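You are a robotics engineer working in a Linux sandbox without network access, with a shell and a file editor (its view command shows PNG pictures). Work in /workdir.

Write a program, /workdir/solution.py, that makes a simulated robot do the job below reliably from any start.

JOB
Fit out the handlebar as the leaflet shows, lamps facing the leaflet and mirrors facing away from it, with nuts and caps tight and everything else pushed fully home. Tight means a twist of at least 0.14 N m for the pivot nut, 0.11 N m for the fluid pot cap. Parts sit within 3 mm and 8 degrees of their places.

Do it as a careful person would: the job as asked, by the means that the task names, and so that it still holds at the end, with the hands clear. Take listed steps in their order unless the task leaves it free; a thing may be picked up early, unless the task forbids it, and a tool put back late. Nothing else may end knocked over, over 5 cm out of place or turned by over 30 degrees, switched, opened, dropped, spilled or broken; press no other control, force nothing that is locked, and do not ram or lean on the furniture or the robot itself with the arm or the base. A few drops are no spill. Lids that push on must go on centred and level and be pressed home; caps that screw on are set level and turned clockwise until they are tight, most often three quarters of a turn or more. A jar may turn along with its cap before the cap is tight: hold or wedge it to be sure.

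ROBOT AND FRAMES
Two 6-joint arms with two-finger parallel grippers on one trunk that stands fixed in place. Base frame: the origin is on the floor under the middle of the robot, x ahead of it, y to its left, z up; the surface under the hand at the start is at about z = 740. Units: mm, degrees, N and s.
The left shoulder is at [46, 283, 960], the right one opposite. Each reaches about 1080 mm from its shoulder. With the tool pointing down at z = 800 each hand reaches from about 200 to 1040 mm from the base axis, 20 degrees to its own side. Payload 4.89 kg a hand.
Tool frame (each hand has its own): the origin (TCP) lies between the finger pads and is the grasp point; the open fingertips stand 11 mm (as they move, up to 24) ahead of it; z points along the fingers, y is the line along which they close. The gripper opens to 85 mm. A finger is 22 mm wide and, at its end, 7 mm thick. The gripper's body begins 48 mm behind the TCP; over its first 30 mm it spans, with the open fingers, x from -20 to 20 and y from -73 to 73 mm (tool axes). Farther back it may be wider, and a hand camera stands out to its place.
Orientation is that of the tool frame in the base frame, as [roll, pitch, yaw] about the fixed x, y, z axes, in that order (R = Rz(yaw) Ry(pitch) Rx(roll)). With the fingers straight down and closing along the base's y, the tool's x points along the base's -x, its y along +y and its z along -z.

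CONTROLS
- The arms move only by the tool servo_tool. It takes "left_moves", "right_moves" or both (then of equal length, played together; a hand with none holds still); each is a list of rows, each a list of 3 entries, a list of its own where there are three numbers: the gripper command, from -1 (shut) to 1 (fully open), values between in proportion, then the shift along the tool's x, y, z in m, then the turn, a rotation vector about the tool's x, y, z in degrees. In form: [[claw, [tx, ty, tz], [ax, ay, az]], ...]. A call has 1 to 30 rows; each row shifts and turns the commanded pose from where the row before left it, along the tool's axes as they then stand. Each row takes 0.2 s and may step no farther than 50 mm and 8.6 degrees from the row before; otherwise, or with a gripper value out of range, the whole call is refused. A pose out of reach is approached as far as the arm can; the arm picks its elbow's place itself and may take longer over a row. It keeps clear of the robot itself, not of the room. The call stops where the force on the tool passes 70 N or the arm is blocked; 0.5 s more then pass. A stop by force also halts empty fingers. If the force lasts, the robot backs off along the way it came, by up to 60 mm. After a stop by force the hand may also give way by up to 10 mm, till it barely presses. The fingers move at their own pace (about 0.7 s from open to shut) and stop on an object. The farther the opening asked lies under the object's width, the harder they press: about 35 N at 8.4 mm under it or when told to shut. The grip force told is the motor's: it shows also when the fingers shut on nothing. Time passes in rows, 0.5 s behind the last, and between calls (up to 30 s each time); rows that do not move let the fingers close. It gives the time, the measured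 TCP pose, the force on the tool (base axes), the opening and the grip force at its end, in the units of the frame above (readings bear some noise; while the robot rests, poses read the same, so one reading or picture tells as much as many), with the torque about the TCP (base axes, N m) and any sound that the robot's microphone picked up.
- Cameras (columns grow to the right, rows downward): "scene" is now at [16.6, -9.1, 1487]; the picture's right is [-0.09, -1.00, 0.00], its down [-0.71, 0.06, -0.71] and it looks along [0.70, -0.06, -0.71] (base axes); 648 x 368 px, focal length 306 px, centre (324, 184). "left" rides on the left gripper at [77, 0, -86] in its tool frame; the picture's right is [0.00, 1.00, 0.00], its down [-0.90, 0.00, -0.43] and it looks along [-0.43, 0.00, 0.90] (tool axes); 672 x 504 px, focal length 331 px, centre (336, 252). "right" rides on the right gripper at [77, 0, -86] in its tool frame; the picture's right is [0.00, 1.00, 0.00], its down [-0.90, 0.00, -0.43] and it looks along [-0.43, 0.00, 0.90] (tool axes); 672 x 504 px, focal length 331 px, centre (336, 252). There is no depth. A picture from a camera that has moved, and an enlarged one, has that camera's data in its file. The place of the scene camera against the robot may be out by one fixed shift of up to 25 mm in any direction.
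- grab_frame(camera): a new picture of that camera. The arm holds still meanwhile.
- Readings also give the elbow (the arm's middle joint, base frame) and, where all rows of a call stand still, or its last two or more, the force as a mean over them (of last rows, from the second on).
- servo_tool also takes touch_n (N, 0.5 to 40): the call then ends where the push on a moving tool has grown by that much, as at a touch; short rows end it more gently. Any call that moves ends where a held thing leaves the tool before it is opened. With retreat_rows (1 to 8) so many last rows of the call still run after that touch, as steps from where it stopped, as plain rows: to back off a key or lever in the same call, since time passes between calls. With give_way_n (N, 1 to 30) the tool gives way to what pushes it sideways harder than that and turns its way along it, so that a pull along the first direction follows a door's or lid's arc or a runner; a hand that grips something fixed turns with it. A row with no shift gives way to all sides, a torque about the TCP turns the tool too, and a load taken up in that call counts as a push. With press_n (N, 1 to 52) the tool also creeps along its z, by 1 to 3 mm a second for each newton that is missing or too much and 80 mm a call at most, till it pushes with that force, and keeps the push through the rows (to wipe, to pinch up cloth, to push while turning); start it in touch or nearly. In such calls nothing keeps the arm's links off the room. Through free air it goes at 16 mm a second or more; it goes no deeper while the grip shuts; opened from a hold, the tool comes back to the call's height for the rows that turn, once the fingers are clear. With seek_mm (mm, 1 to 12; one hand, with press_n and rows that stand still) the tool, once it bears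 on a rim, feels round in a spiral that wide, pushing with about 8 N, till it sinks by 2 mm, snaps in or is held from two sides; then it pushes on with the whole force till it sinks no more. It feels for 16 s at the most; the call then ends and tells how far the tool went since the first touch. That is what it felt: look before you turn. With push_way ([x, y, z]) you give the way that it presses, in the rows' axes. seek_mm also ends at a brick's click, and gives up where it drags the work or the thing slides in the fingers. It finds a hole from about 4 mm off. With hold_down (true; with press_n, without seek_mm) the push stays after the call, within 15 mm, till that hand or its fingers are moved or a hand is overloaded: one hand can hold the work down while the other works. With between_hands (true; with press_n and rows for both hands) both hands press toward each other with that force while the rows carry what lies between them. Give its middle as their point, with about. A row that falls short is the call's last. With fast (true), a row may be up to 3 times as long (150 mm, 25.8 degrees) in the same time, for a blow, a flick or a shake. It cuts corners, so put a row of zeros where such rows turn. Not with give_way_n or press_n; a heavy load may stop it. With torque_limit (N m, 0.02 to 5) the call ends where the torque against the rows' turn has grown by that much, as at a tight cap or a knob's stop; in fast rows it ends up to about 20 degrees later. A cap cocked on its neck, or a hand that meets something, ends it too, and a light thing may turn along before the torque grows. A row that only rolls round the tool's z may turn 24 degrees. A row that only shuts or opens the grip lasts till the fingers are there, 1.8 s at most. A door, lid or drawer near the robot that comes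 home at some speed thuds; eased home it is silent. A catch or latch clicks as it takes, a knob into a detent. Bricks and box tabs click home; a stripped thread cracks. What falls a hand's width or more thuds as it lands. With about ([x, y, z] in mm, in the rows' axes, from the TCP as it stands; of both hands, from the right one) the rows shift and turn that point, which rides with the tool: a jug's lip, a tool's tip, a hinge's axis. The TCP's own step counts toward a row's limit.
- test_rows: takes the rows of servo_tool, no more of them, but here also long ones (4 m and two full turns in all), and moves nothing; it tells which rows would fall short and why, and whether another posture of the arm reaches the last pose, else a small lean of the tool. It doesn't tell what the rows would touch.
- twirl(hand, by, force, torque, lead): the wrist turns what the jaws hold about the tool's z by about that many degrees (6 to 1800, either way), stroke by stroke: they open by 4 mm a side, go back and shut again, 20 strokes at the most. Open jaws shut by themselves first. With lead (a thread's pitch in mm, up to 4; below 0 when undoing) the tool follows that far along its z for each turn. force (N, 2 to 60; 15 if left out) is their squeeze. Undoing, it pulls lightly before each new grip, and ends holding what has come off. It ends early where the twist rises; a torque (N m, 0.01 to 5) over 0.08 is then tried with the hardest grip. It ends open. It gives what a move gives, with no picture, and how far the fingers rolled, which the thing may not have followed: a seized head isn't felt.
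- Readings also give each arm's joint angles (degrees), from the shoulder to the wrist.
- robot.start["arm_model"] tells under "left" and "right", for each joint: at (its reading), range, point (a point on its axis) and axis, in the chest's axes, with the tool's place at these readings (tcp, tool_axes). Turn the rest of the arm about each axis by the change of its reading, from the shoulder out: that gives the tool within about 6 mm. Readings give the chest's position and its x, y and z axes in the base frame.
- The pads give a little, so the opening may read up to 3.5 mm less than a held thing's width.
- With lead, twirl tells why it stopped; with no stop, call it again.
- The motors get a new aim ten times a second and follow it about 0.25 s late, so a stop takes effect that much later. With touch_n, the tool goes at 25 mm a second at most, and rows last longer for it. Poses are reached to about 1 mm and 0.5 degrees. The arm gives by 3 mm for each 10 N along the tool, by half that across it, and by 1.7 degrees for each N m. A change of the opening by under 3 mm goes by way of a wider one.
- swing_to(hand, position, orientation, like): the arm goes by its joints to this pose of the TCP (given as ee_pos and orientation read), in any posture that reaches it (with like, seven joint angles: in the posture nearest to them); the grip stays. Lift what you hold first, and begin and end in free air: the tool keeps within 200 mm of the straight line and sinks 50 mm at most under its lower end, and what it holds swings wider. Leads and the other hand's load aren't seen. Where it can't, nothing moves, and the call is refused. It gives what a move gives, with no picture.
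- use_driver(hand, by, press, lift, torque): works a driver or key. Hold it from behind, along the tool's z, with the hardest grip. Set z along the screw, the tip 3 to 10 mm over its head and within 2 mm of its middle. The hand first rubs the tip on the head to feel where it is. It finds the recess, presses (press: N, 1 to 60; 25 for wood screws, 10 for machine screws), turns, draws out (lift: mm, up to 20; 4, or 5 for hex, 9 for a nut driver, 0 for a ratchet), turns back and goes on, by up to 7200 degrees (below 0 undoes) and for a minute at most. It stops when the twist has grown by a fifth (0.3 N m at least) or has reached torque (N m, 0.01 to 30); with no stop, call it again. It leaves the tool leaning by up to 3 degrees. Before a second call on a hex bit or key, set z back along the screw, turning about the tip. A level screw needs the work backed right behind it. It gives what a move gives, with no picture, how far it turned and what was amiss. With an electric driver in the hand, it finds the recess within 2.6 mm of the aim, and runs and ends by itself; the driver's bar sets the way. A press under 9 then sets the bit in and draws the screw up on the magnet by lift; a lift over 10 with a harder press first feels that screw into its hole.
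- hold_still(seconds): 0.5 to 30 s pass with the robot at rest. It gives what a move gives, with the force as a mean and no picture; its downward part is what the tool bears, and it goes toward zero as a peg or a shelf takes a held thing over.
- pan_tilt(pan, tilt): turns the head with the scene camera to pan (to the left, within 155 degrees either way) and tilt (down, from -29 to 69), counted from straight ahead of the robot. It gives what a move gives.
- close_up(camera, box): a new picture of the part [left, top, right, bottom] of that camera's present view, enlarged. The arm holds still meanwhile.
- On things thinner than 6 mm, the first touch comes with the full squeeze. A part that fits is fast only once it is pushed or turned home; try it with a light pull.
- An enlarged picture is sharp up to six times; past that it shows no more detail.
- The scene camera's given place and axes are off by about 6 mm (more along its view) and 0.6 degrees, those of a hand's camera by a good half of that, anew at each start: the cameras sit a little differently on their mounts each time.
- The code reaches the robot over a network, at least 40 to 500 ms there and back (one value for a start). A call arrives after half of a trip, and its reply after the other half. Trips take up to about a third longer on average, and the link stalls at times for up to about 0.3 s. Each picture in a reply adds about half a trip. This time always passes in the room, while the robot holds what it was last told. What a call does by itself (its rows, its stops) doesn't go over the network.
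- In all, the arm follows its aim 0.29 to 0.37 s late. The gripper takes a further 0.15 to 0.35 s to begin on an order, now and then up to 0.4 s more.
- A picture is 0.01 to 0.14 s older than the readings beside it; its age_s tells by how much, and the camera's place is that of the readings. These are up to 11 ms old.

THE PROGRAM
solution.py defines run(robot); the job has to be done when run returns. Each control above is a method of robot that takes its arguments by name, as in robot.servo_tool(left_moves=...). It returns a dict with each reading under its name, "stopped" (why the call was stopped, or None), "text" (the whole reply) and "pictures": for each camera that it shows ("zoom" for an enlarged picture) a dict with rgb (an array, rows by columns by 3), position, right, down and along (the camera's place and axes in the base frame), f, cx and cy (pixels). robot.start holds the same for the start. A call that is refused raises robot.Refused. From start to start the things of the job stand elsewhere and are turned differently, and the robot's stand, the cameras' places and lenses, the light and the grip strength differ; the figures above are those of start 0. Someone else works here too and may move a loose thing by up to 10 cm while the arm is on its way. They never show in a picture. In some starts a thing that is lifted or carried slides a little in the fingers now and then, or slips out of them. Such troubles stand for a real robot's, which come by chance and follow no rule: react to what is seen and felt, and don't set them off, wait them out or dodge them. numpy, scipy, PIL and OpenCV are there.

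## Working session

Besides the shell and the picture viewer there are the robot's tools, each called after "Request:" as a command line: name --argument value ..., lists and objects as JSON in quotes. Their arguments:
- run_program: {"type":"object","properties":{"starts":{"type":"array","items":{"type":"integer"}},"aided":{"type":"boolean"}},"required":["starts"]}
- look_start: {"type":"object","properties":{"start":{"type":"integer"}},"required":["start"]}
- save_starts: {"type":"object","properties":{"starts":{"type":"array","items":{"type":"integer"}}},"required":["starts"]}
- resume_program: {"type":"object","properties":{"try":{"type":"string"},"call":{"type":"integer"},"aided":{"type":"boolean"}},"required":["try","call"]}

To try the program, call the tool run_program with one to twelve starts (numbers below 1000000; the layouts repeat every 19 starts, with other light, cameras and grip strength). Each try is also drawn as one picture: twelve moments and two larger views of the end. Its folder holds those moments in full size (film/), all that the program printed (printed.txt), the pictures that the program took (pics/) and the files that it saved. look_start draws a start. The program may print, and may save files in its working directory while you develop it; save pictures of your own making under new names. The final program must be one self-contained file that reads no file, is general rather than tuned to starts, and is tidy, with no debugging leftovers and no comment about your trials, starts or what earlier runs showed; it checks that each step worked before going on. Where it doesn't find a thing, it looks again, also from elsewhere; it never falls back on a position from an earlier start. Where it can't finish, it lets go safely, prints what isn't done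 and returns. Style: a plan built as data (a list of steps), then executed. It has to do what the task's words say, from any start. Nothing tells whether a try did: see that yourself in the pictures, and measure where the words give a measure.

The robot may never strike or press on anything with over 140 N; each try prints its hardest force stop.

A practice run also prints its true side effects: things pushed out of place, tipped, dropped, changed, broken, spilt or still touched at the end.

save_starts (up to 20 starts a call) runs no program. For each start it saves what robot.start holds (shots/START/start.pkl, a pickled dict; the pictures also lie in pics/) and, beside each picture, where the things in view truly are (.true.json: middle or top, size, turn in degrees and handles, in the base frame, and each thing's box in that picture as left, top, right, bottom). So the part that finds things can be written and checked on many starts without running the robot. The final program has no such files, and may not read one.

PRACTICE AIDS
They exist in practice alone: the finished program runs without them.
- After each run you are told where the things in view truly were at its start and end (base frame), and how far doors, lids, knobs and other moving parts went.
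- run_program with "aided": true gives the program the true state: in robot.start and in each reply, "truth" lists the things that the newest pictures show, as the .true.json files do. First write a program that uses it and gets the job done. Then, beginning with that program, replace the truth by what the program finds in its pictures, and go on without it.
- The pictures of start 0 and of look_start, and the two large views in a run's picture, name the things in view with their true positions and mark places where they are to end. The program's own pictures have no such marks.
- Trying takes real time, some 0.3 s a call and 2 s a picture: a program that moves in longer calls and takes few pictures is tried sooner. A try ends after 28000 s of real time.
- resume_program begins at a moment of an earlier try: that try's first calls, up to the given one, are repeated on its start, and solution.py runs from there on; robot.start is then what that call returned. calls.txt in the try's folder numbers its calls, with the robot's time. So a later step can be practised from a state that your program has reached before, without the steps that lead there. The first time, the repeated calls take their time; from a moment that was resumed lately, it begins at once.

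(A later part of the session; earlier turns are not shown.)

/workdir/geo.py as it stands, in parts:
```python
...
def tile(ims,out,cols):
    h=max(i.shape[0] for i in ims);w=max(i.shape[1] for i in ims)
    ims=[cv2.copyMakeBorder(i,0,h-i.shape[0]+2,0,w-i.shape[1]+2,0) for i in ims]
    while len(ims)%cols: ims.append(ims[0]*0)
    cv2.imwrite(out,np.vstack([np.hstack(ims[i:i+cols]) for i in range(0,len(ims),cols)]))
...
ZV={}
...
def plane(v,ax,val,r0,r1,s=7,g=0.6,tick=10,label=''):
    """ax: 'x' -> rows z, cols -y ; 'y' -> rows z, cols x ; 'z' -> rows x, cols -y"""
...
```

View /tmp/m.png

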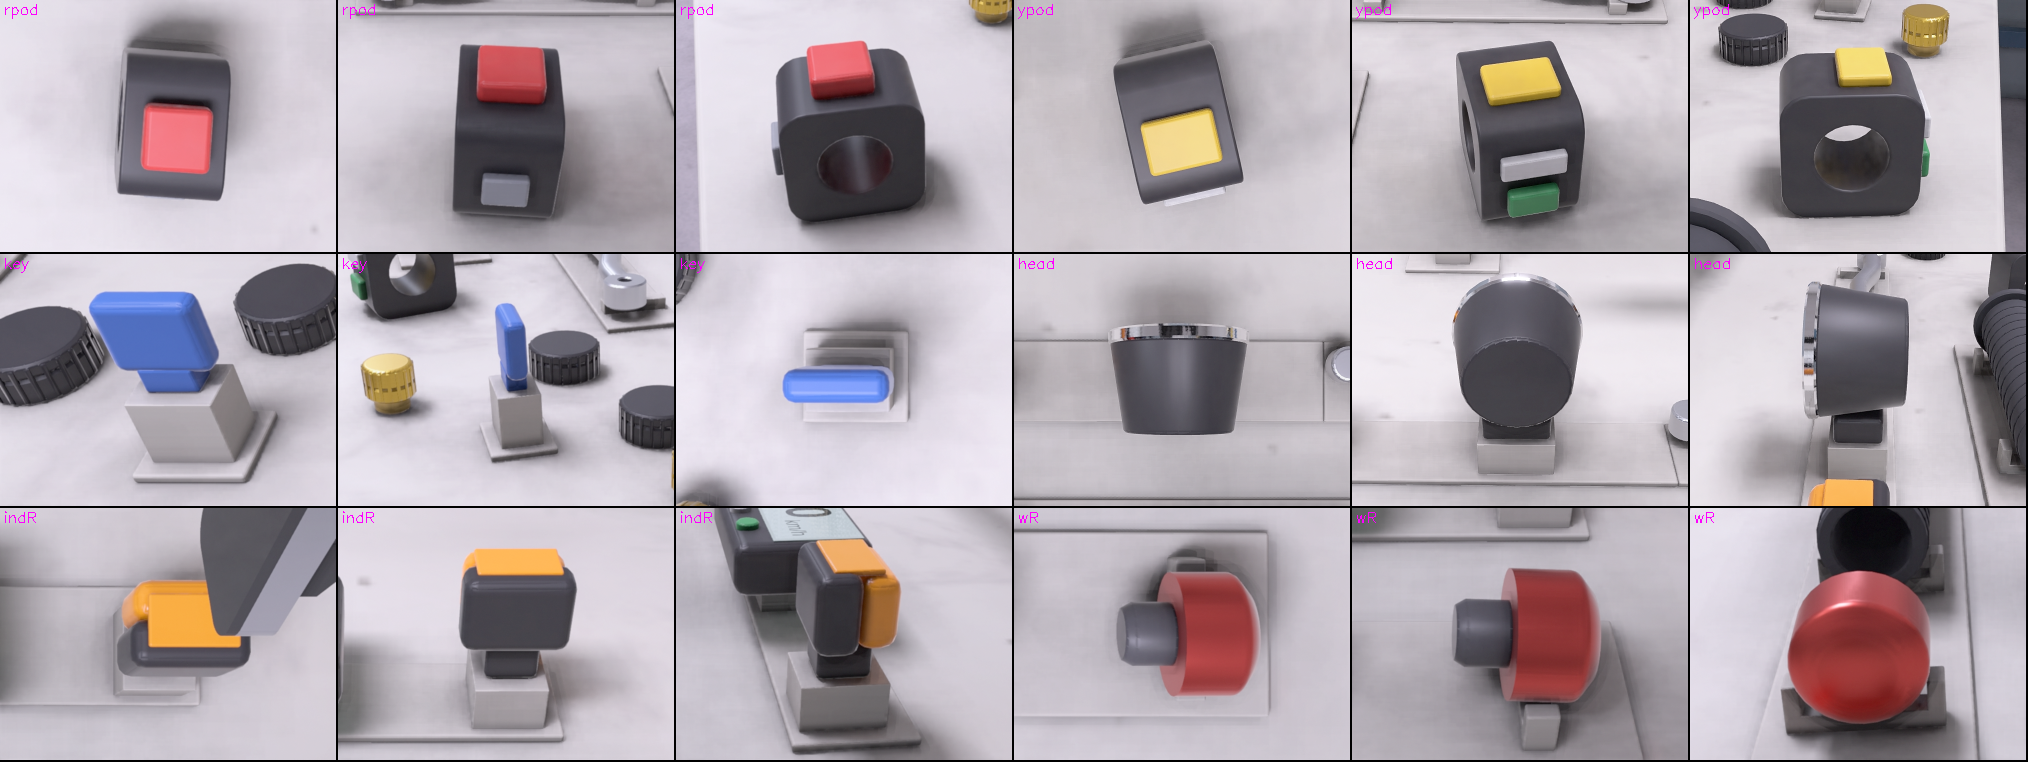

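```bash
cd /workdir; python3 - <<'EOF'
from geo import *
z=ZV
ims=[plane(z['rpod'][0],'z',784,(520,585),(-230,-165),6,label='rpod'),
plane(z['rpod'][2],'y',-214,(735,800),(520,585),6,label='rpod'),
plane(z['ypod'][0],'z',784,(520,585),(95,160),6,label='ypod'),
plane(z['key'][0],'x',576.5,(735,800),(-72,-8),6,label='key'),
plane(z['key'][2],'z',790,(548,612),(-72,-8),6,label='key'),
plane(z['head'][0],'z',797,(625,690),(266,330),6,label='head'),
plane(z['head'][1],'x',643,(740,830),(266,330),4.4,label='head'),
plane(z['head'][2],'y',298,(740,830),(620,700),4.4,label='head'),
plane(z['indR'][1],'x',647,(735,800),(-500,-436),6,label='ind'),
plane(z['indR'][2],'y',-484,(735,800),(628,692),6,label='ind'),
plane(z['wR'][0],'z',764,(555,605),(-482,-432),8,label='w'),
plane(z['gR'][0],'z',764,(550,610),(-400,-276),3.3,label='grip'),
plane(z['disp'][0],'z',780,(625,695),(-425,-335),4.4,label='disp'),
plane(z['disp'][1],'x',635,(735,800),(-425,-335),4.4,label='disp'),
plane(z['nut'][1],'x',634,(735,770),(-120,-85),11,label='nut',tick=5),
]
tile(ims,'/tmp/m.png',5)
EOF
```

```text
(no output)
```

View /tmp/m.png

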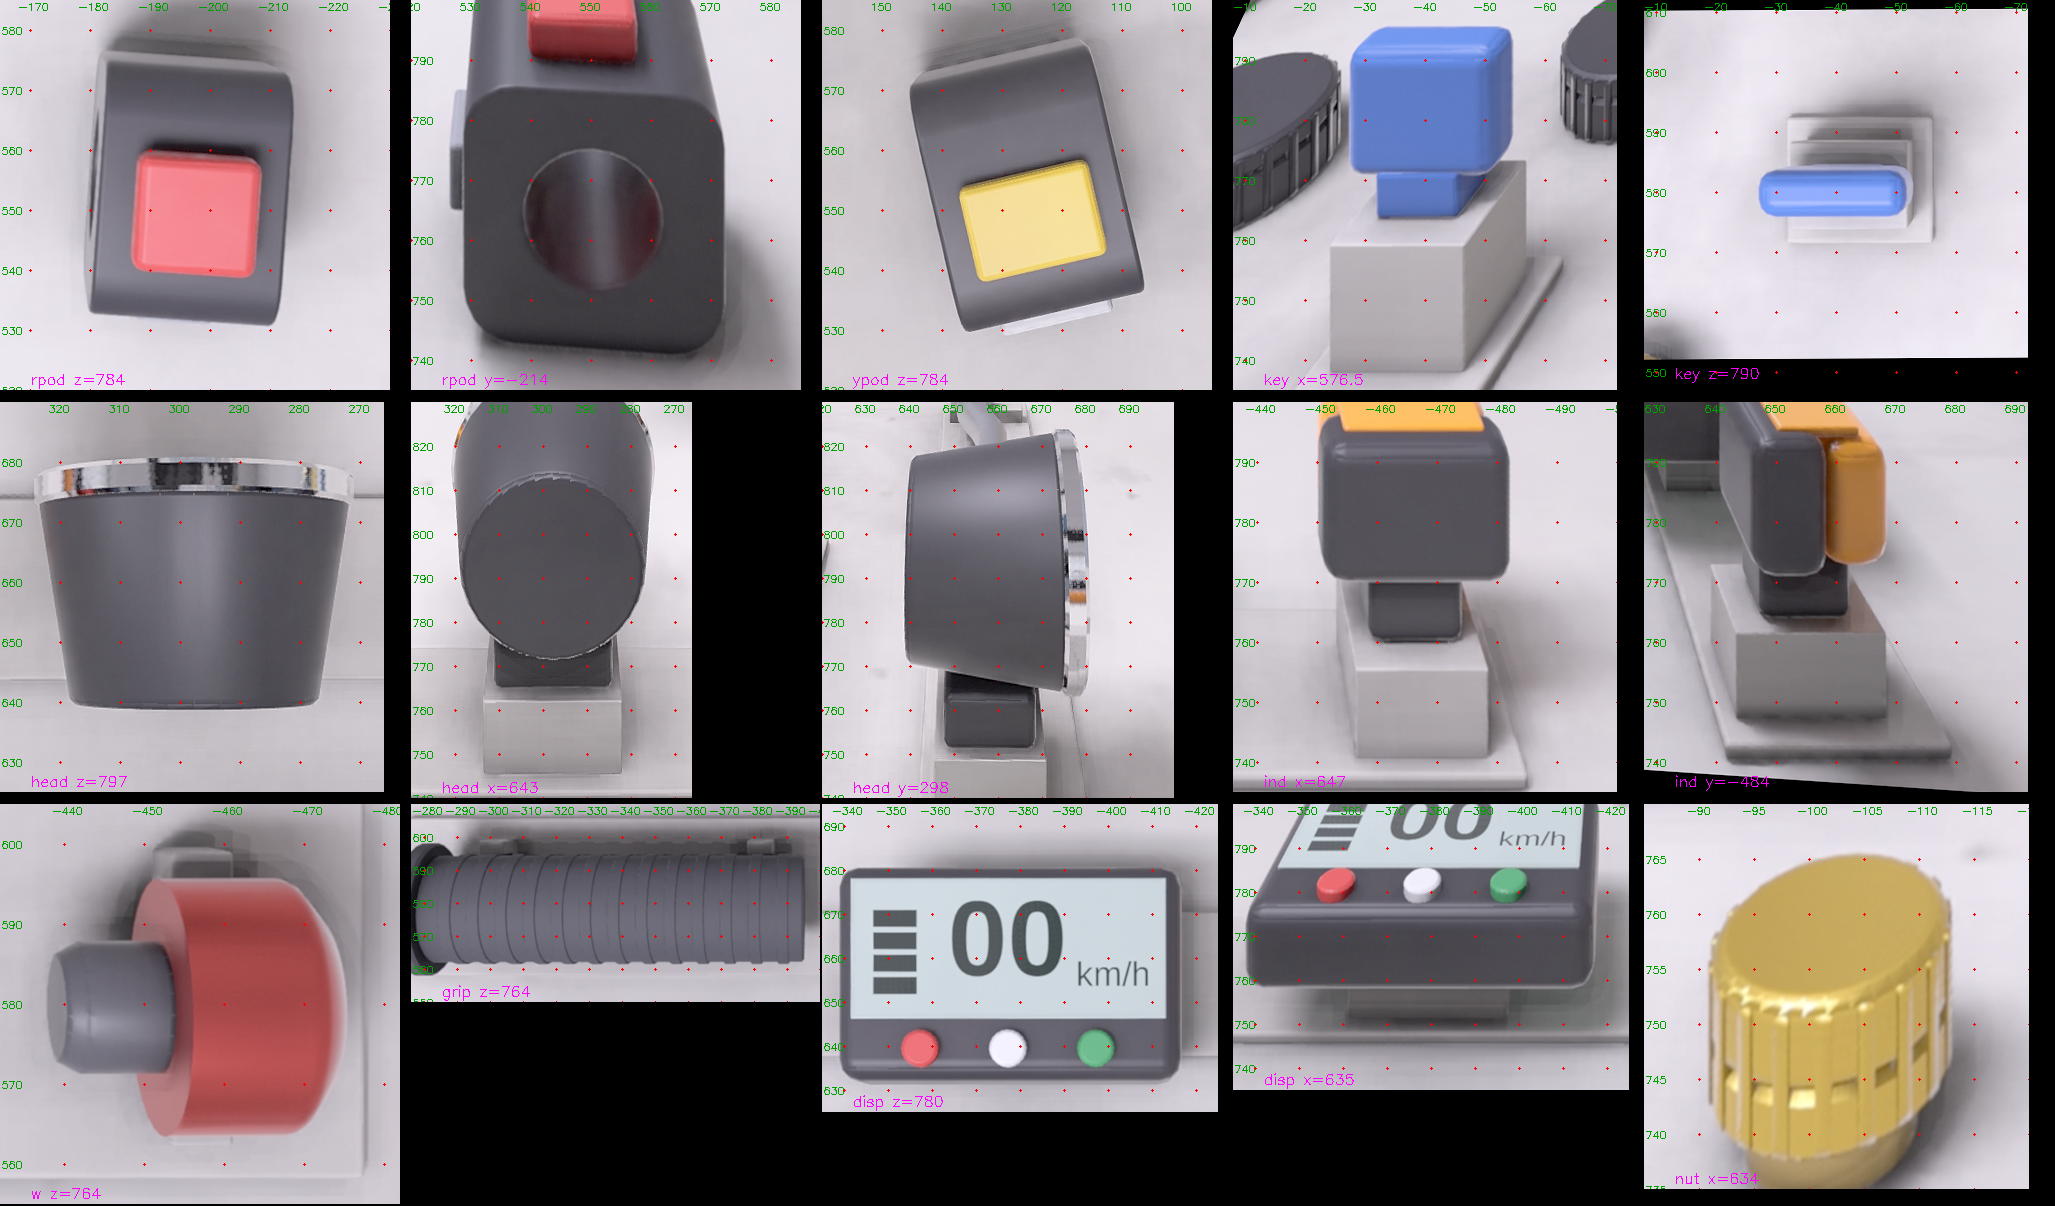

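```bash
cd /workdir; python3 - <<'EOF'
from geo import *
z=ZV
ims=[plane(z['studR'][0],'y',-168,(810,870),(765,825),6.5,label='stud'),
plane(z['studR'][1],'z',826,(765,825),(-205,-145),6.5,label='stud'),
plane(z['studR'][2],'x',795,(810,870),(-205,-145),6.5,label='stud'),
plane(z['potR'][0],'y',-121,(835,885),(715,765),7.8,label='pot'),
plane(z['potR'][1],'z',869,(715,765),(-146,-96),7.8,label='pot'),
plane(z['smirR'][1],'z',867,(720,760),(-189,-149),9.7,label='smir',tick=5),
plane(z['sdisp'][0],'z',867,(715,765),(-65,-15),7.8,label='sdisp',tick=5),
plane(z['skey'][0],'z',832,(673,703),(-55,-25),13,label='skey',tick=5),
plane(z['shead'][0],'z',837,(780,820),(-60,-20),9.7,label='shead',tick=5),
plane(z['sindR'][1],'z',837,(785,815),(-127,-97),13,label='sind',tick=5),
plane(z['endL'][0],'y',265,(815,865),(715,765),7.8,label='endL'),
plane(z['endR'][1],'y',-345,(815,865),(715,765),7.8,label='endR'),
plane(z['endL'][1],'z',840,(715,765),(240,290),7.8,label='endL'),
plane(z['mirR'][0],'x',840,(735,815),(-460,-380),4.9,label='mir'),
plane(z['mirR'][1],'y',-427,(735,815),(805,885),4.9,label='mir'),
]
tile(ims,'/tmp/m.png',5)
ims=[plane(z['levR'][0],'z',760,(625,680),(-318,-138),5.5,label='levR'),plane(z['levL'][0],'z',760,(630,685),(58,238),5.5,label='levL'),
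plane(z['levR'][1],'x',650,(730,780),(-318,-138),5.5,label='levR'),plane(z['levL'][1],'x',655,(730,780),(58,238),5.5,label='levL'),
plane(z['mirRh'][0],'x',838,(840,940),(-480,-360),4,label='mirh'),plane(z['mirRh'][1],'y',-460,(840,940),(800,900),4,label='mirh')]
tile(ims,'/tmp/m2.png',2)
EOF
```

```text
(no output)
```

View /tmp/m.png

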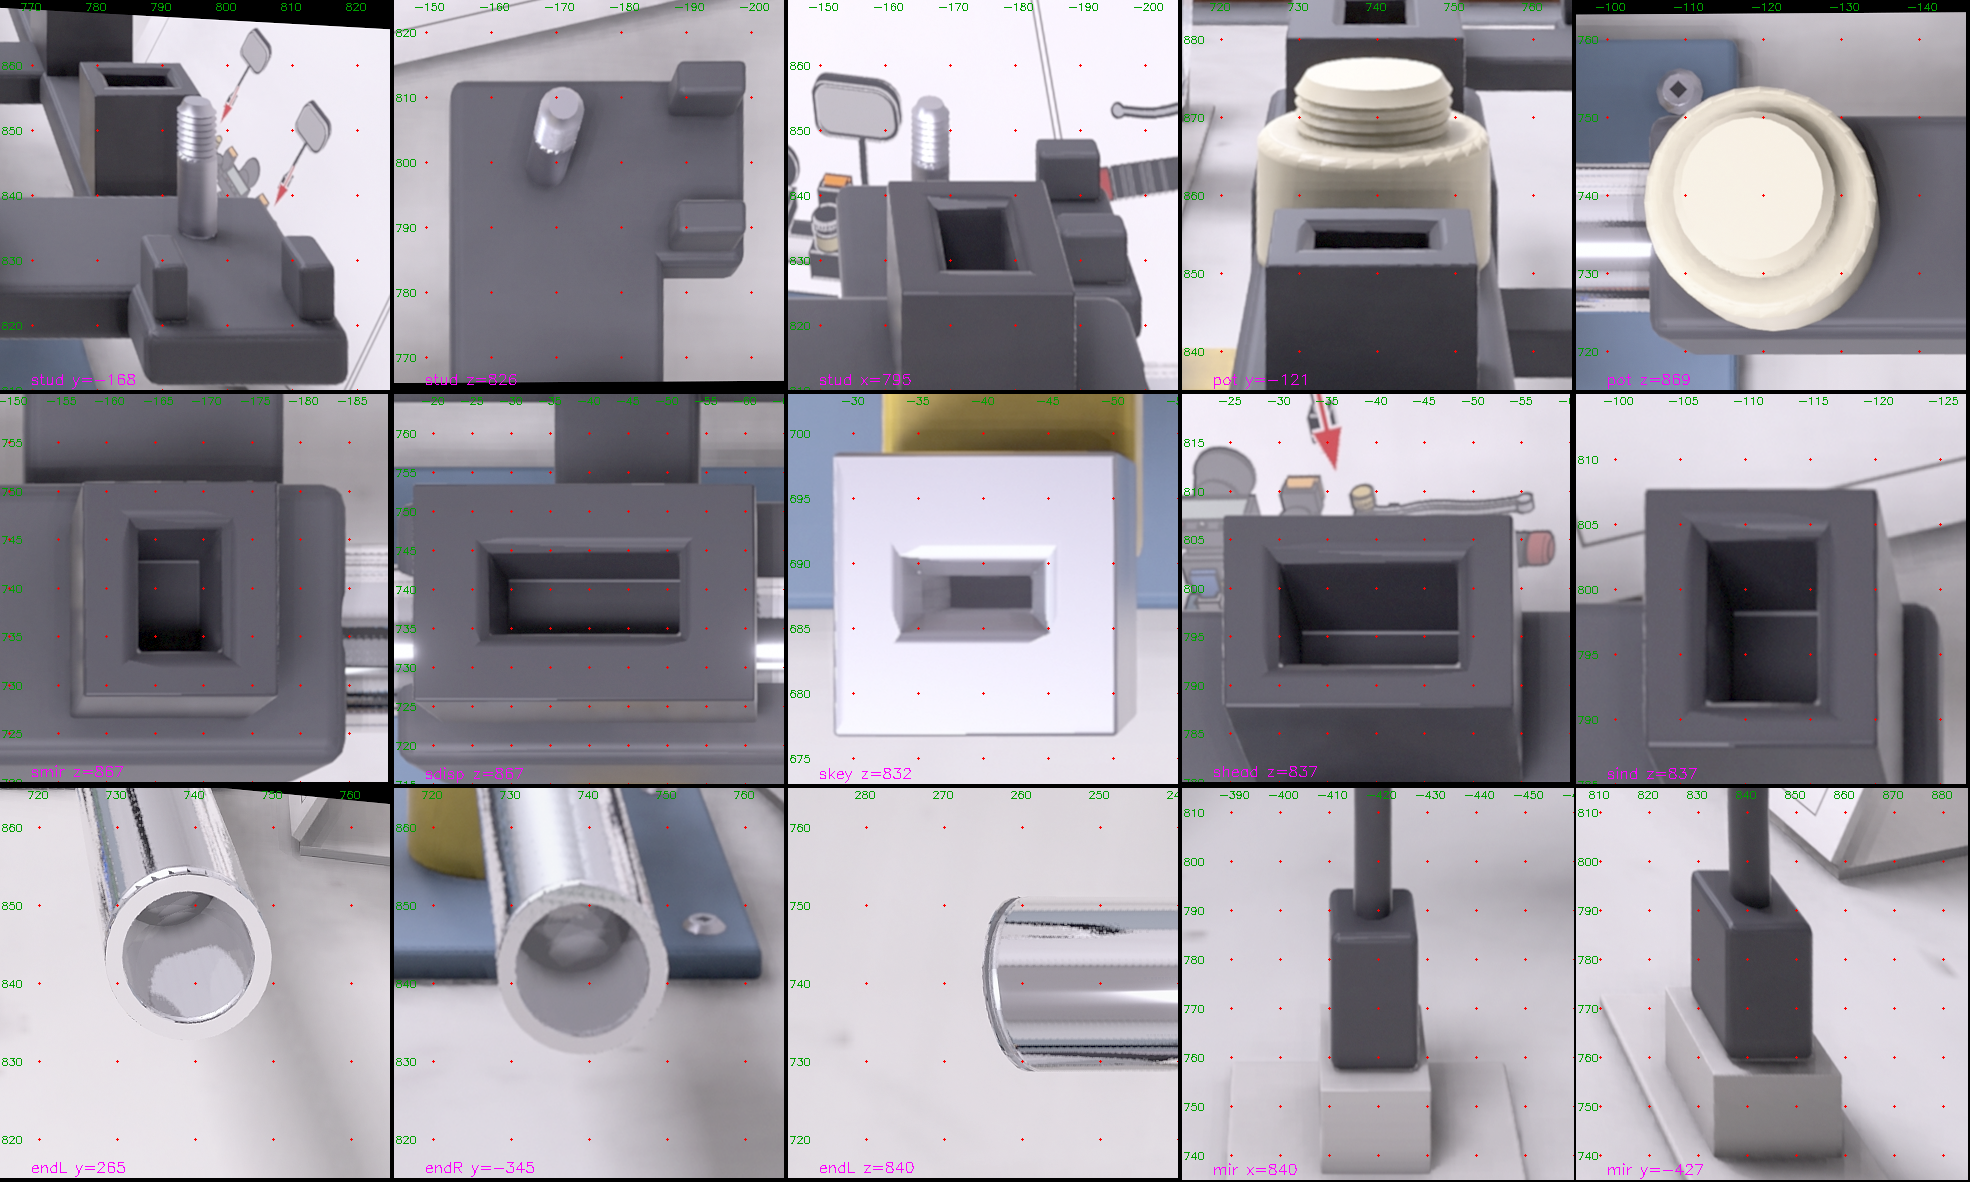

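View /tmp/m2.png

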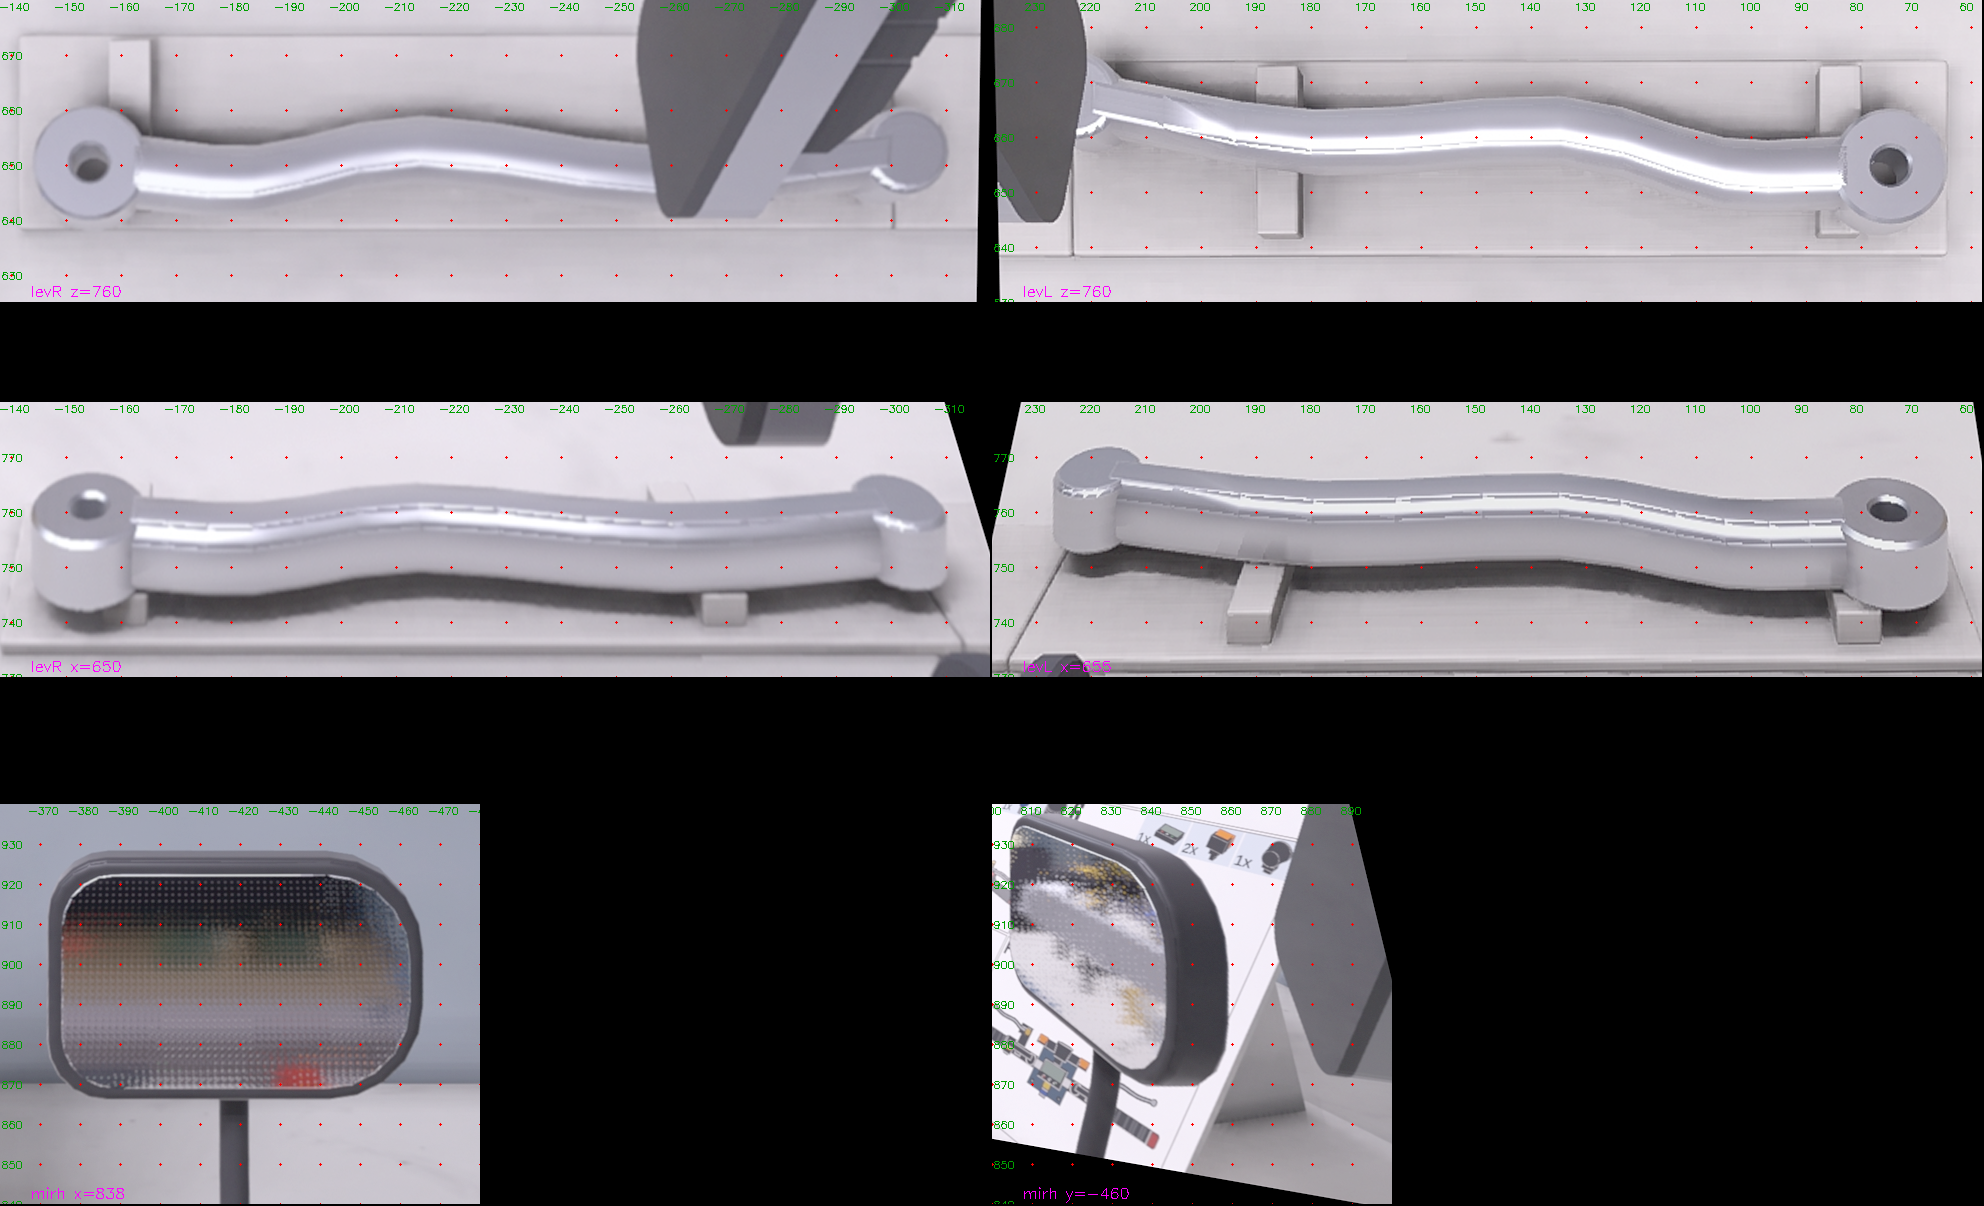

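```bash
cd /workdir; cat > ex2.py <<'EOF'
import numpy as np, pickle, time
from scipy.spatial.transform import Rotation as Rot
def Rz(a): return Rot.from_euler('z',a,degrees=True).as_matrix()
def Ry(a): return Rot.from_euler('y',a,degrees=True).as_matrix()
DOWN=np.diag([-1.,1,-1])
LOG=[]
def lead(w): return 11+np.sqrt(57.15**2-(w/2-5)**2)-43.8
class Arm:
    def __init__(s,robot,hand):
        s.robot=robot;s.hand=hand;s.take(robot.start);s.claw=1.0 if s.grip<10 else -1.0;s.sync()
    def sync(s): s.cp=s.p.copy();s.cR=s.R.copy()
    def take(s,r):
        h=s.hand;s.r=r;s.p=np.array(r[h+'_ee_pos'],float);s.R=Rot.from_euler('xyz',r[h+'_orientation'],degrees=True).as_matrix()
        s.F=np.array(r[h+'_force']);s.M=np.array(r[h+'_moment']);s.gap=r[h+'_finger_gap'];s.grip=r[h+'_finger_force'];return r
    def say(s,tag):
        r=s.r;h=s.hand
        ex={k:v for k,v in r.items() if not k.startswith(('left','right','chest','head')) and k not in('text','pictures','truth','time','stopped')}
        print(f"{r['time']} {tag}: p{s.p.tolist()} o{r[h+'_orientation']} F{s.F.tolist()} M{s.M.tolist()} gap {s.gap}/{s.grip}",r['stopped'] or '',ex or '')
    def servo(s,rows,**k):
        for i in range(0,len(rows),30):
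            r=s.take(s.robot.servo_tool(**{s.hand+'_moves':rows[i:i+30]},**k))
            if r['stopped']: break
        if r['stopped'] or 'press_n' in k: s.sync()
        return r
    def rows(s,p,R=None,step=40,turn=8):
        R=s.cR if R is None else R;p=np.array(p,float)
        rv=Rot.from_matrix(s.cR.T@R).as_rotvec();d=p-s.cp
        n=int(max(1,np.ceil(np.linalg.norm(d)/step),np.ceil(np.degrees(np.linalg.norm(rv))/turn)))
        out=[[s.claw,[float(x) for x in (s.cR@Rot.from_rotvec(rv*i/n).as_matrix()).T@d/n/1000],[float(x) for x in np.degrees(rv)/n]] for i in range(n)]
        s.cp=p;s.cR=R;return out
    def still(s,n): return [[s.claw,[0,0,0],[0,0,0]]]*n
    def go(s,p,R=None,step=40,tag=None,still=0,**k):
        r=s.servo(s.rows(p,R,step)+s.still(still),**k)
        if tag or r['stopped']: s.say(tag or 'go')
        return r
    def jaw(s,w,tag=None):
        s.claw=float(np.clip(2*w/85-1,-1,1));s.servo(s.still(1))
        if tag: s.say(tag)
    def press(s,n,way=None,tag='press',rows=3,**k):
        if way is not None: k['push_way']=[float(x) for x in s.cR.T@np.array(way,float)]
        s.servo(s.still(rows),press_n=n,**k);s.say(tag)
    def shot(s,tag):
        g=s.robot.grab_frame(camera=s.hand);LOG.append(dict(hand=s.hand,name=tag,p=s.p,R=s.R,gap=s.gap,pic=g['pictures'][s.hand]))
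        pickle.dump(LOG,open('log.pkl','wb'))
    def pick(s,name,c,R,w,tipz,safe=950,op=16):
        s.claw=float(np.clip(2*(w+op)/85-1,-1,1))
        tcp=np.array([c[0],c[1],tipz+lead(w)])
        s.go([s.cp[0],s.cp[1],max(safe,s.cp[2])]);s.go([c[0],c[1],safe],R);s.go(tcp+[0,0,70]);s.sync();s.shot(name+' above')
        s.go(tcp+[0,0,15],step=15);s.go(tcp,step=5,touch_n=6,tag=name+' down');s.jaw(0,'shut');s.shot(name+' held0')
        off=s.p-np.array(c);off[0]=0
        s.go(s.cp+[0,0,25],step=5,tag='lift');s.go([c[0],c[1],safe]);s.shot(name+' held1')
        return off
def scene(robot,X,rad,tag):
    c=robot.start.get('pictures',{}).get('scene') or SC[0]
    q=(np.array(X)-c['position'])@np.array([c['right'],c['down'],c['along']]).T
    u=q[0]/q[2]*c['f']+324;v=q[1]/q[2]*c['f']+184;h=max(31,rad*c['f']/q[2]);w=h*648/368
    robot.close_up(camera='scene',box=[int(u-w),int(v-h),int(u+w),int(v+h)])
SC=[{"position": [16.6, -9.1, 1487.0], "right": [-0.0884, -0.9961, 0.0], "down": [-0.7057, 0.0626, -0.7058], "along": [0.703, -0.0624, -0.7084], "f": 306.2}]
EOF
cat ex2.py > solution.py; cat >> solution.py <<'EOF'
def run(robot):
    t0=time.time()
    L=Arm(robot,'left');A=Arm(robot,'right')
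    L.go([500,450,1100],DOWN)
    Y0=-39.4;RB=Rz(90)@DOWN
    def slide(name,off,half,end):
        p=np.array([739.7,Y0-300-half-12,840])+off
        A.go([p[0],p[1],950],RB);A.go(p+[0,0,15]);A.go(p,step=5,tag='before');A.shot(name+' hover')
        A.go(A.cp+[0,20,0],step=3,touch_n=8,tag='enter')
        if A.r['stopped']: A.press(15,[0,1,0],seek_mm=4,tag='seek')
        while A.cp[1]<Y0-end+off[1]-30 and not A.r['stopped']: A.go(A.cp+[0,25,0],step=5,touch_n=25,still=2,tag='slide')
        A.press(15,[0,1,0],rows=15);A.press(30,[0,1,0],rows=10);A.press(45,[0,1,0],rows=10)
        A.go(A.cp+[0,-5,0],step=2,tag='relax',still=2);A.shot(name+' home')
    off=A.pick('rpod',[553,-197,762],Rz(86)@DOWN,44,748)
    slide('rpod',off,16,166);A.jaw(60,'open');A.go(A.cp+[0,0,70]);A.shot('rpod done')
    off=A.pick('grip',[580,-338,764],RB,33,750)
    slide('grip',off,58,240);A.jaw(50,'open');A.go(A.cp+[0,0,70]);A.shot('grip done')
    off=A.pick('weight',[580,-462,764],RB,32,756)
    slide('weight',off,23,310);A.jaw(50,'open');A.go(A.cp+[0,0,70]);A.shot('weight done')
    print('real',time.time()-t0)
EOF
```

```text
(no output)
```

Request:
run_program --starts '[0]'

```text
start 0: the program ran to its end; ended at 166 s after 79 calls; force stops 0; side effects: none; picture: runs/010_start0/film.png
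truly, at the start (base frame, mm): ribbed grip middle [579.0, 258.0, 764.0], turned 180.0 degrees; brake lever middle [660.0, 148.0, 755.0], turned 90.0 degrees; ribbed grip middle [579.0, -338.0, 764.0], turned 0.0 degrees; brake lever middle [651.0, -228.0, 755.0], turned -94.0 degrees; bar-end weight middle [580.0, 376.0, 764.0], turned -180.0 degrees; yellow-button switch pod middle [551.0, 126.0, 764.0], turned -167.0 degrees; bar-end weight middle [580.0, -456.0, 764.0], turned 0.0 degrees; red-button switch pod middle [551.0, -198.0, 766.0], turned -4.0 degrees; handlebar mirror middle [846.0, 340.0, 836.0], turned -90.0 degrees; pivot nut middle [535.0, 5.0, 750.0], turned -73.0 degrees; fluid pot cap middle [635.0, -47.0, 747.0], turned -87.0 degrees; indicator lamp middle [659.0, 388.0, 770.0], turned -90.0 degrees; handlebar mirror middle [846.0, -420.0, 836.0], turned -90.0 degrees; pivot nut middle [634.0, -103.0, 750.0], turned -88.0 degrees; fluid pot cap middle [612.0, 21.0, 747.0], turned -64.0 degrees; indicator lamp middle [659.0, -468.0, 770.0], turned -90.0 degrees
truly, at the end (base frame, mm): ribbed grip middle [579.0, 258.0, 764.0], turned 180.0 degrees; brake lever middle [660.0, 148.0, 755.0], turned 90.0 degrees; ribbed grip middle [740.0, -280.0, 839.0], turned 0.0 degrees; brake lever middle [651.0, -228.0, 755.0], turned -94.0 degrees; bar-end weight middle [580.0, 376.0, 764.0], turned -180.0 degrees; yellow-button switch pod middle [551.0, 126.0, 764.0], turned -167.0 degrees; bar-end weight middle [740.0, -347.0, 840.0], turned 0.0 degrees; red-button switch pod middle [739.0, -206.0, 844.0], turned 0.0 degrees; handlebar mirror middle [846.0, 340.0, 836.0], turned -90.0 degrees; pivot nut middle [535.0, 5.0, 750.0], turned -73.0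 degrees; fluid pot cap middle [635.0, -47.0, 747.0], turned -87.0 degrees; indicator lamp middle [659.0, 388.0, 770.0], turned -90.0 degrees; handlebar mirror middle [846.0, -420.0, 836.0], turned -90.0 degrees; pivot nut middle [634.0, -103.0, 750.0], turned -88.0 degrees; fluid pot cap middle [612.0, 21.0, 747.0], turned -64.0 degrees; indicator lamp middle [659.0, -468.0, 770.0], turned -90.0 degrees
.0] F[1.3, -14.5, -0.4] M[-0.14, -0.01, -0.14] gap 31.6/34.6  
108.4 press: p[739.7, -276.5, 847.8] o[179.1, 0.9, -89.9] F[-1.9, -27.9, 0.9] M[-0.24, 0.08, -0.02] gap 31.6/35.0  
111.4 press: p[739.6, -251.3, 847.9] o[179.1, 0.9, -90.0] F[1.2, -28.4, -2.4] M[-0.25, 0.11, -0.03] gap 31.6/34.8  
113.4 relax: p[739.6, -251.2, 847.8] o[179.1, 1.1, -89.9] F[1.0, -16.0, -0.2] M[-0.28, -0.02, -0.14] gap 31.6/34.9  
116.1 open: p[739.6, -251.4, 847.9] o[179.2, 1.0, -89.9] F[0.8, 0.6, -0.2] M[-0.04, 0.02, 0.01] gap 50.5/0.0  
128.1 weight down: p[581.3, -462.0, 777.4] o[-179.8, 0.8, -89.9] F[0.5, -0.4, 0.1] M[0.0, 0.0, -0.01] gap 48.2/0.0  
130.4 shut: p[580.4, -462.7, 777.6] o[179.6, 0.8, -89.9] F[-8.3, 0.3, 3.1] M[-0.01, -0.57, -0.05] gap 36.9/34.5  
132.9 lift: p[580.3, -462.7, 778.0] o[179.7, 0.8, -89.9] F[13.0, -3.6, -63.0] M[-0.16, -0.15, 0.01] gap 36.3/32.3  
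140.3 before: p[738.8, -374.1, 851.8] o[-179.9, -0.3, -89.9] F[0.3, -0.8, 0.1] M[-0.01, 0.03, -0.06] gap 31.8/33.0  
143.1 enter: p[739.3, -363.3, 851.6] o[-179.9, -0.4, -89.9] F[0.2, -1.6, -0.5] M[-0.01, 0.02, 0.03] gap 31.8/32.9 stopped in row 7 (right hand): the force on the tool changed by as much as was asked; the commanded pose now lies on the row's line, as far along as the tool got {'stopped in row 7 (right hand)': "the force on the tool changed by as much as was asked; the commanded pose now lies on the row's line, as far along as the tool got"}
149.6 seek: p[740.1, -350.0, 856.6] o[-179.9, -1.5, -89.6] F[0.4, -2.0, 0.5] M[-0.03, -0.01, 0.0] gap 31.8/33.0 stopped in row 3 (right hand): it sank and bears again, or is held from two sides; the commanded pose is now the measured one {'the right tool went since the first touch': [0.7, 13.2, 4.9], 'heard': 'snap', 'stopped in row 3 (right hand)': 'it sank and bears again, or is held from two sides; the commanded pose is now the measured one'}
153.5 press: p[740.1, -349.8, 856.7] o[-179.9, -2.1, -89.8] F[0.2, -15.1, -0.5] M[-0.25, 0.0, 0.0] gap 31.8/33.6  
156.5 press: p[740.2, -349.4, 857.0] o[-179.9, -2.8, -89.9] F[-1.3, -28.4, 0.4] M[-0.5, -0.02, 0.0] gap 31.8/33.2  
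159.5 press: p[739.9, -347.8, 856.9] o[180.0, -3.5, -90.2] F[-0.7, -44.0, -0.2] M[-0.72, 0.01, -0.06] gap 31.8/33.5  
161.5 relax: p[739.9, -348.0, 856.8] o[-179.9, -3.0, -90.1] F[1.8, -30.2, -0.6] M[-0.53, 0.01, -0.09] gap 31.8/32.9  
164.4 open: p[739.7, -348.3, 856.7] o[180.0, -2.9, -90.1] F[-0.1, 0.0, 0.4] M[0.04, 0.01, -0.02] gap 50.0/0.1  {'heard': 'pop'}
real 190.67983889579773
```

```bash
cd /workdir; cat runs/010_start0/printed.txt
```

```text
12.5 rpod down: p[554.2, -200.0, 768.4] o[180.0, -0.1, -94.2] F[-0.5, -0.5, -0.1] M[0.01, 0.0, 0.0] gap 59.9/0.0  
15.0 shut: p[554.2, -200.0, 768.5] o[180.0, -0.1, -94.2] F[0.4, -0.4, 1.5] M[-0.01, -0.01, 0.01] gap 46.7/34.1  
17.4 lift: p[554.2, -199.9, 793.0] o[180.0, -0.1, -94.2] F[0.3, -0.4, -1.0] M[0.03, 0.01, 0.02] gap 46.7/34.8  
25.3 before: p[741.3, -371.6, 845.1] o[-179.8, 0.3, -89.8] F[0.7, 0.5, -1.4] M[0.03, -0.01, -0.02] gap 46.7/33.8  
28.3 enter: p[742.1, -358.2, 844.1] o[-179.9, 0.1, -89.7] F[-0.6, -1.1, -0.4] M[0.05, -0.01, 0.0] gap 46.7/34.8 stopped in row 7 (right hand): the force on the tool changed by as much as was asked; the commanded pose now lies on the row's line, as far along as the tool got {'stopped in row 7 (right hand)': "the force on the tool changed by as much as was asked; the commanded pose now lies on the row's line, as far along as the tool got"}
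40.2 seek: p[738.9, -277.6, 846.3] o[179.5, -0.4, -89.6] F[0.4, 0.1, -0.6] M[0.01, -0.01, 0.02] gap 46.7/34.0  {'the right tool went since the first touch': [-3.3, 80.4, 2.0]}
42.6 slide: p[738.4, -253.4, 846.5] o[179.5, -0.4, -89.7] F[0.3, -0.2, -0.2] M[0.02, 0.0, 0.01] gap 46.7/34.2  
45.0 slide: p[738.4, -227.4, 846.4] o[179.6, -0.4, -89.7] F[2.4, -1.5, -0.2] M[0.01, -0.01, -0.03] gap 46.7/34.5  
49.0 press: p[738.6, -207.5, 846.7] o[179.6, -0.5, -89.9] F[0.8, -14.8, 1.4] M[0.16, -0.06, -0.12] gap 46.7/34.7  {'heard': 'snap'}
52.0 press: p[738.6, -207.2, 846.7] o[179.6, -1.1, -89.8] F[-0.1, -29.9, 1.6] M[-0.06, -0.09, 0.05] gap 46.7/34.4  
55.0 press: p[738.5, -202.7, 846.3] o[179.6, -2.1, -90.1] F[-2.6, -41.1, 2.3] M[-0.49, -0.13, -0.04] gap 46.7/34.1  
57.0 relax: p[738.5, -202.6, 846.3] o[179.6, -1.8, -90.0] F[0.3, -29.0, 2.6] M[-0.69, -0.08, 0.03] gap 46.7/34.5  
60.3 open: p[738.5, -202.6, 846.4] o[179.6, -1.6, -90.0] F[-0.2, -0.4, 0.0] M[-0.03, 0.02, 0.03] gap 59.8/0.0  
71.8 grip down: p[578.6, -337.5, 771.8] o[-179.9, 1.8, -89.5] F[0.6, 0.2, 0.1] M[0.02, 0.0, -0.02] gap 48.9/0.1  
74.2 shut: p[578.8, -337.5, 771.9] o[-179.9, 1.8, -89.5] F[0.3, -0.2, 0.8] M[-0.02, -0.01, 0.0] gap 31.6/34.4  
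76.7 lift: p[579.5, -337.5, 797.0] o[-180.0, 1.8, -89.5] F[-0.4, -0.7, -0.5] M[-0.03, -0.01, 0.02] gap 31.6/34.6  
84.2 before: p[739.1, -408.2, 847.0] o[-179.9, 0.0, -90.0] F[0.1, 0.3, -0.4] M[0.0, 0.02, 0.05] gap 31.6/34.7  
86.9 enter: p[739.3, -398.2, 846.1] o[-179.9, 0.0, -89.9] F[0.1, -1.0, -0.6] M[-0.03, -0.02, -0.02] gap 31.6/35.0 stopped in row 7 (right hand): the force on the tool changed by as much as was asked; the commanded pose now lies on the row's line, as far along as the tool got {'stopped in row 7 (right hand)': "the force on the tool changed by as much as was asked; the commanded pose now lies on the row's line, as far along as the tool got"}
99.0 seek: p[740.2, -317.9, 847.9] o[179.3, 1.8, -89.6] F[-0.2, 0.7, -1.0] M[0.0, -0.01, 0.0] gap 31.6/34.8  {'the right tool went since the first touch': [0.9, 80.0, 0.7]}
101.4 slide: p[739.6, -293.7, 847.6] o[179.4, 1.7, -90.0] F[2.2, -2.1, -0.9] M[-0.04, -0.05, -0.18] gap 31.6/34.9  
105.4 press: p[739.6, -279.3, 848.0] o[179.3, 1.4, -90.0] F[1.3, -14.5, -0.4] M[-0.14, -0.01, -0.14] gap 31.6/34.6  
108.4 press: p[739.7, -276.5, 847.8] o[179.1, 0.9, -89.9] F[-1.9, -27.9, 0.9] M[-0.24, 0.08, -0.02] gap 31.6/35.0  
111.4 press: p[739.6, -251.3, 847.9] o[179.1, 0.9, -90.0] F[1.2, -28.4, -2.4] M[-0.25, 0.11, -0.03] gap 31.6/34.8  
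113.4 relax: p[739.6, -251.2, 847.8] o[179.1, 1.1, -89.9] F[1.0, -16.0, -0.2] M[-0.28, -0.02, -0.14] gap 31.6/34.9  
116.1 open: p[739.6, -251.4, 847.9] o[179.2, 1.0, -89.9] F[0.8, 0.6, -0.2] M[-0.04, 0.02, 0.01] gap 50.5/0.0  
128.1 weight down: p[581.3, -462.0, 777.4] o[-179.8, 0.8, -89.9] F[0.5, -0.4, 0.1] M[0.0, 0.0, -0.01] gap 48.2/0.0  
130.4 shut: p[580.4, -462.7, 777.6] o[179.6, 0.8, -89.9] F[-8.3, 0.3, 3.1] M[-0.01, -0.57, -0.05] gap 36.9/34.5  
132.9 lift: p[580.3, -462.7, 778.0] o[179.7, 0.8, -89.9] F[13.0, -3.6, -63.0] M[-0.16, -0.15, 0.01] gap 36.3/32.3  
140.3 before: p[738.8, -374.1, 851.8] o[-179.9, -0.3, -89.9] F[0.3, -0.8, 0.1] M[-0.01, 0.03, -0.06] gap 31.8/33.0  
143.1 enter: p[739.3, -363.3, 851.6] o[-179.9, -0.4, -89.9] F[0.2, -1.6, -0.5] M[-0.01, 0.02, 0.03] gap 31.8/32.9 stopped in row 7 (right hand): the force on the tool changed by as much as was asked; the commanded pose now lies on the row's line, as far along as the tool got {'stopped in row 7 (right hand)': "the force on the tool changed by as much as was asked; the commanded pose now lies on the row's line, as far along as the tool got"}
149.6 seek: p[740.1, -350.0, 856.6] o[-179.9, -1.5, -89.6] F[0.4, -2.0, 0.5] M[-0.03, -0.01, 0.0] gap 31.8/33.0 stopped in row 3 (right hand): it sank and bears again, or is held from two sides; the commanded pose is now the measured one {'the right tool went since the first touch': [0.7, 13.2, 4.9], 'heard': 'snap', 'stopped in row 3 (right hand)': 'it sank and bears again, or is held from two sides; the commanded pose is now the measured one'}
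153.5 press: p[740.1, -349.8, 856.7] o[-179.9, -2.1, -89.8] F[0.2, -15.1, -0.5] M[-0.25, 0.0, 0.0] gap 31.8/33.6  
156.5 press: p[740.2, -349.4, 857.0] o[-179.9, -2.8, -89.9] F[-1.3, -28.4, 0.4] M[-0.5, -0.02, 0.0] gap 31.8/33.2  
159.5 press: p[739.9, -347.8, 856.9] o[180.0, -3.5, -90.2] F[-0.7, -44.0, -0.2] M[-0.72, 0.01, -0.06] gap 31.8/33.5  
161.5 relax: p[739.9, -348.0, 856.8] o[-179.9, -3.0, -90.1] F[1.8, -30.2, -0.6] M[-0.53, 0.01, -0.09] gap 31.8/32.9  
164.4 open: p[739.7, -348.3, 856.7] o[180.0, -2.9, -90.1] F[-0.1, 0.0, 0.4] M[0.04, 0.01, -0.02] gap 50.0/0.1  {'heard': 'pop'}
real 190.67983889579773
```

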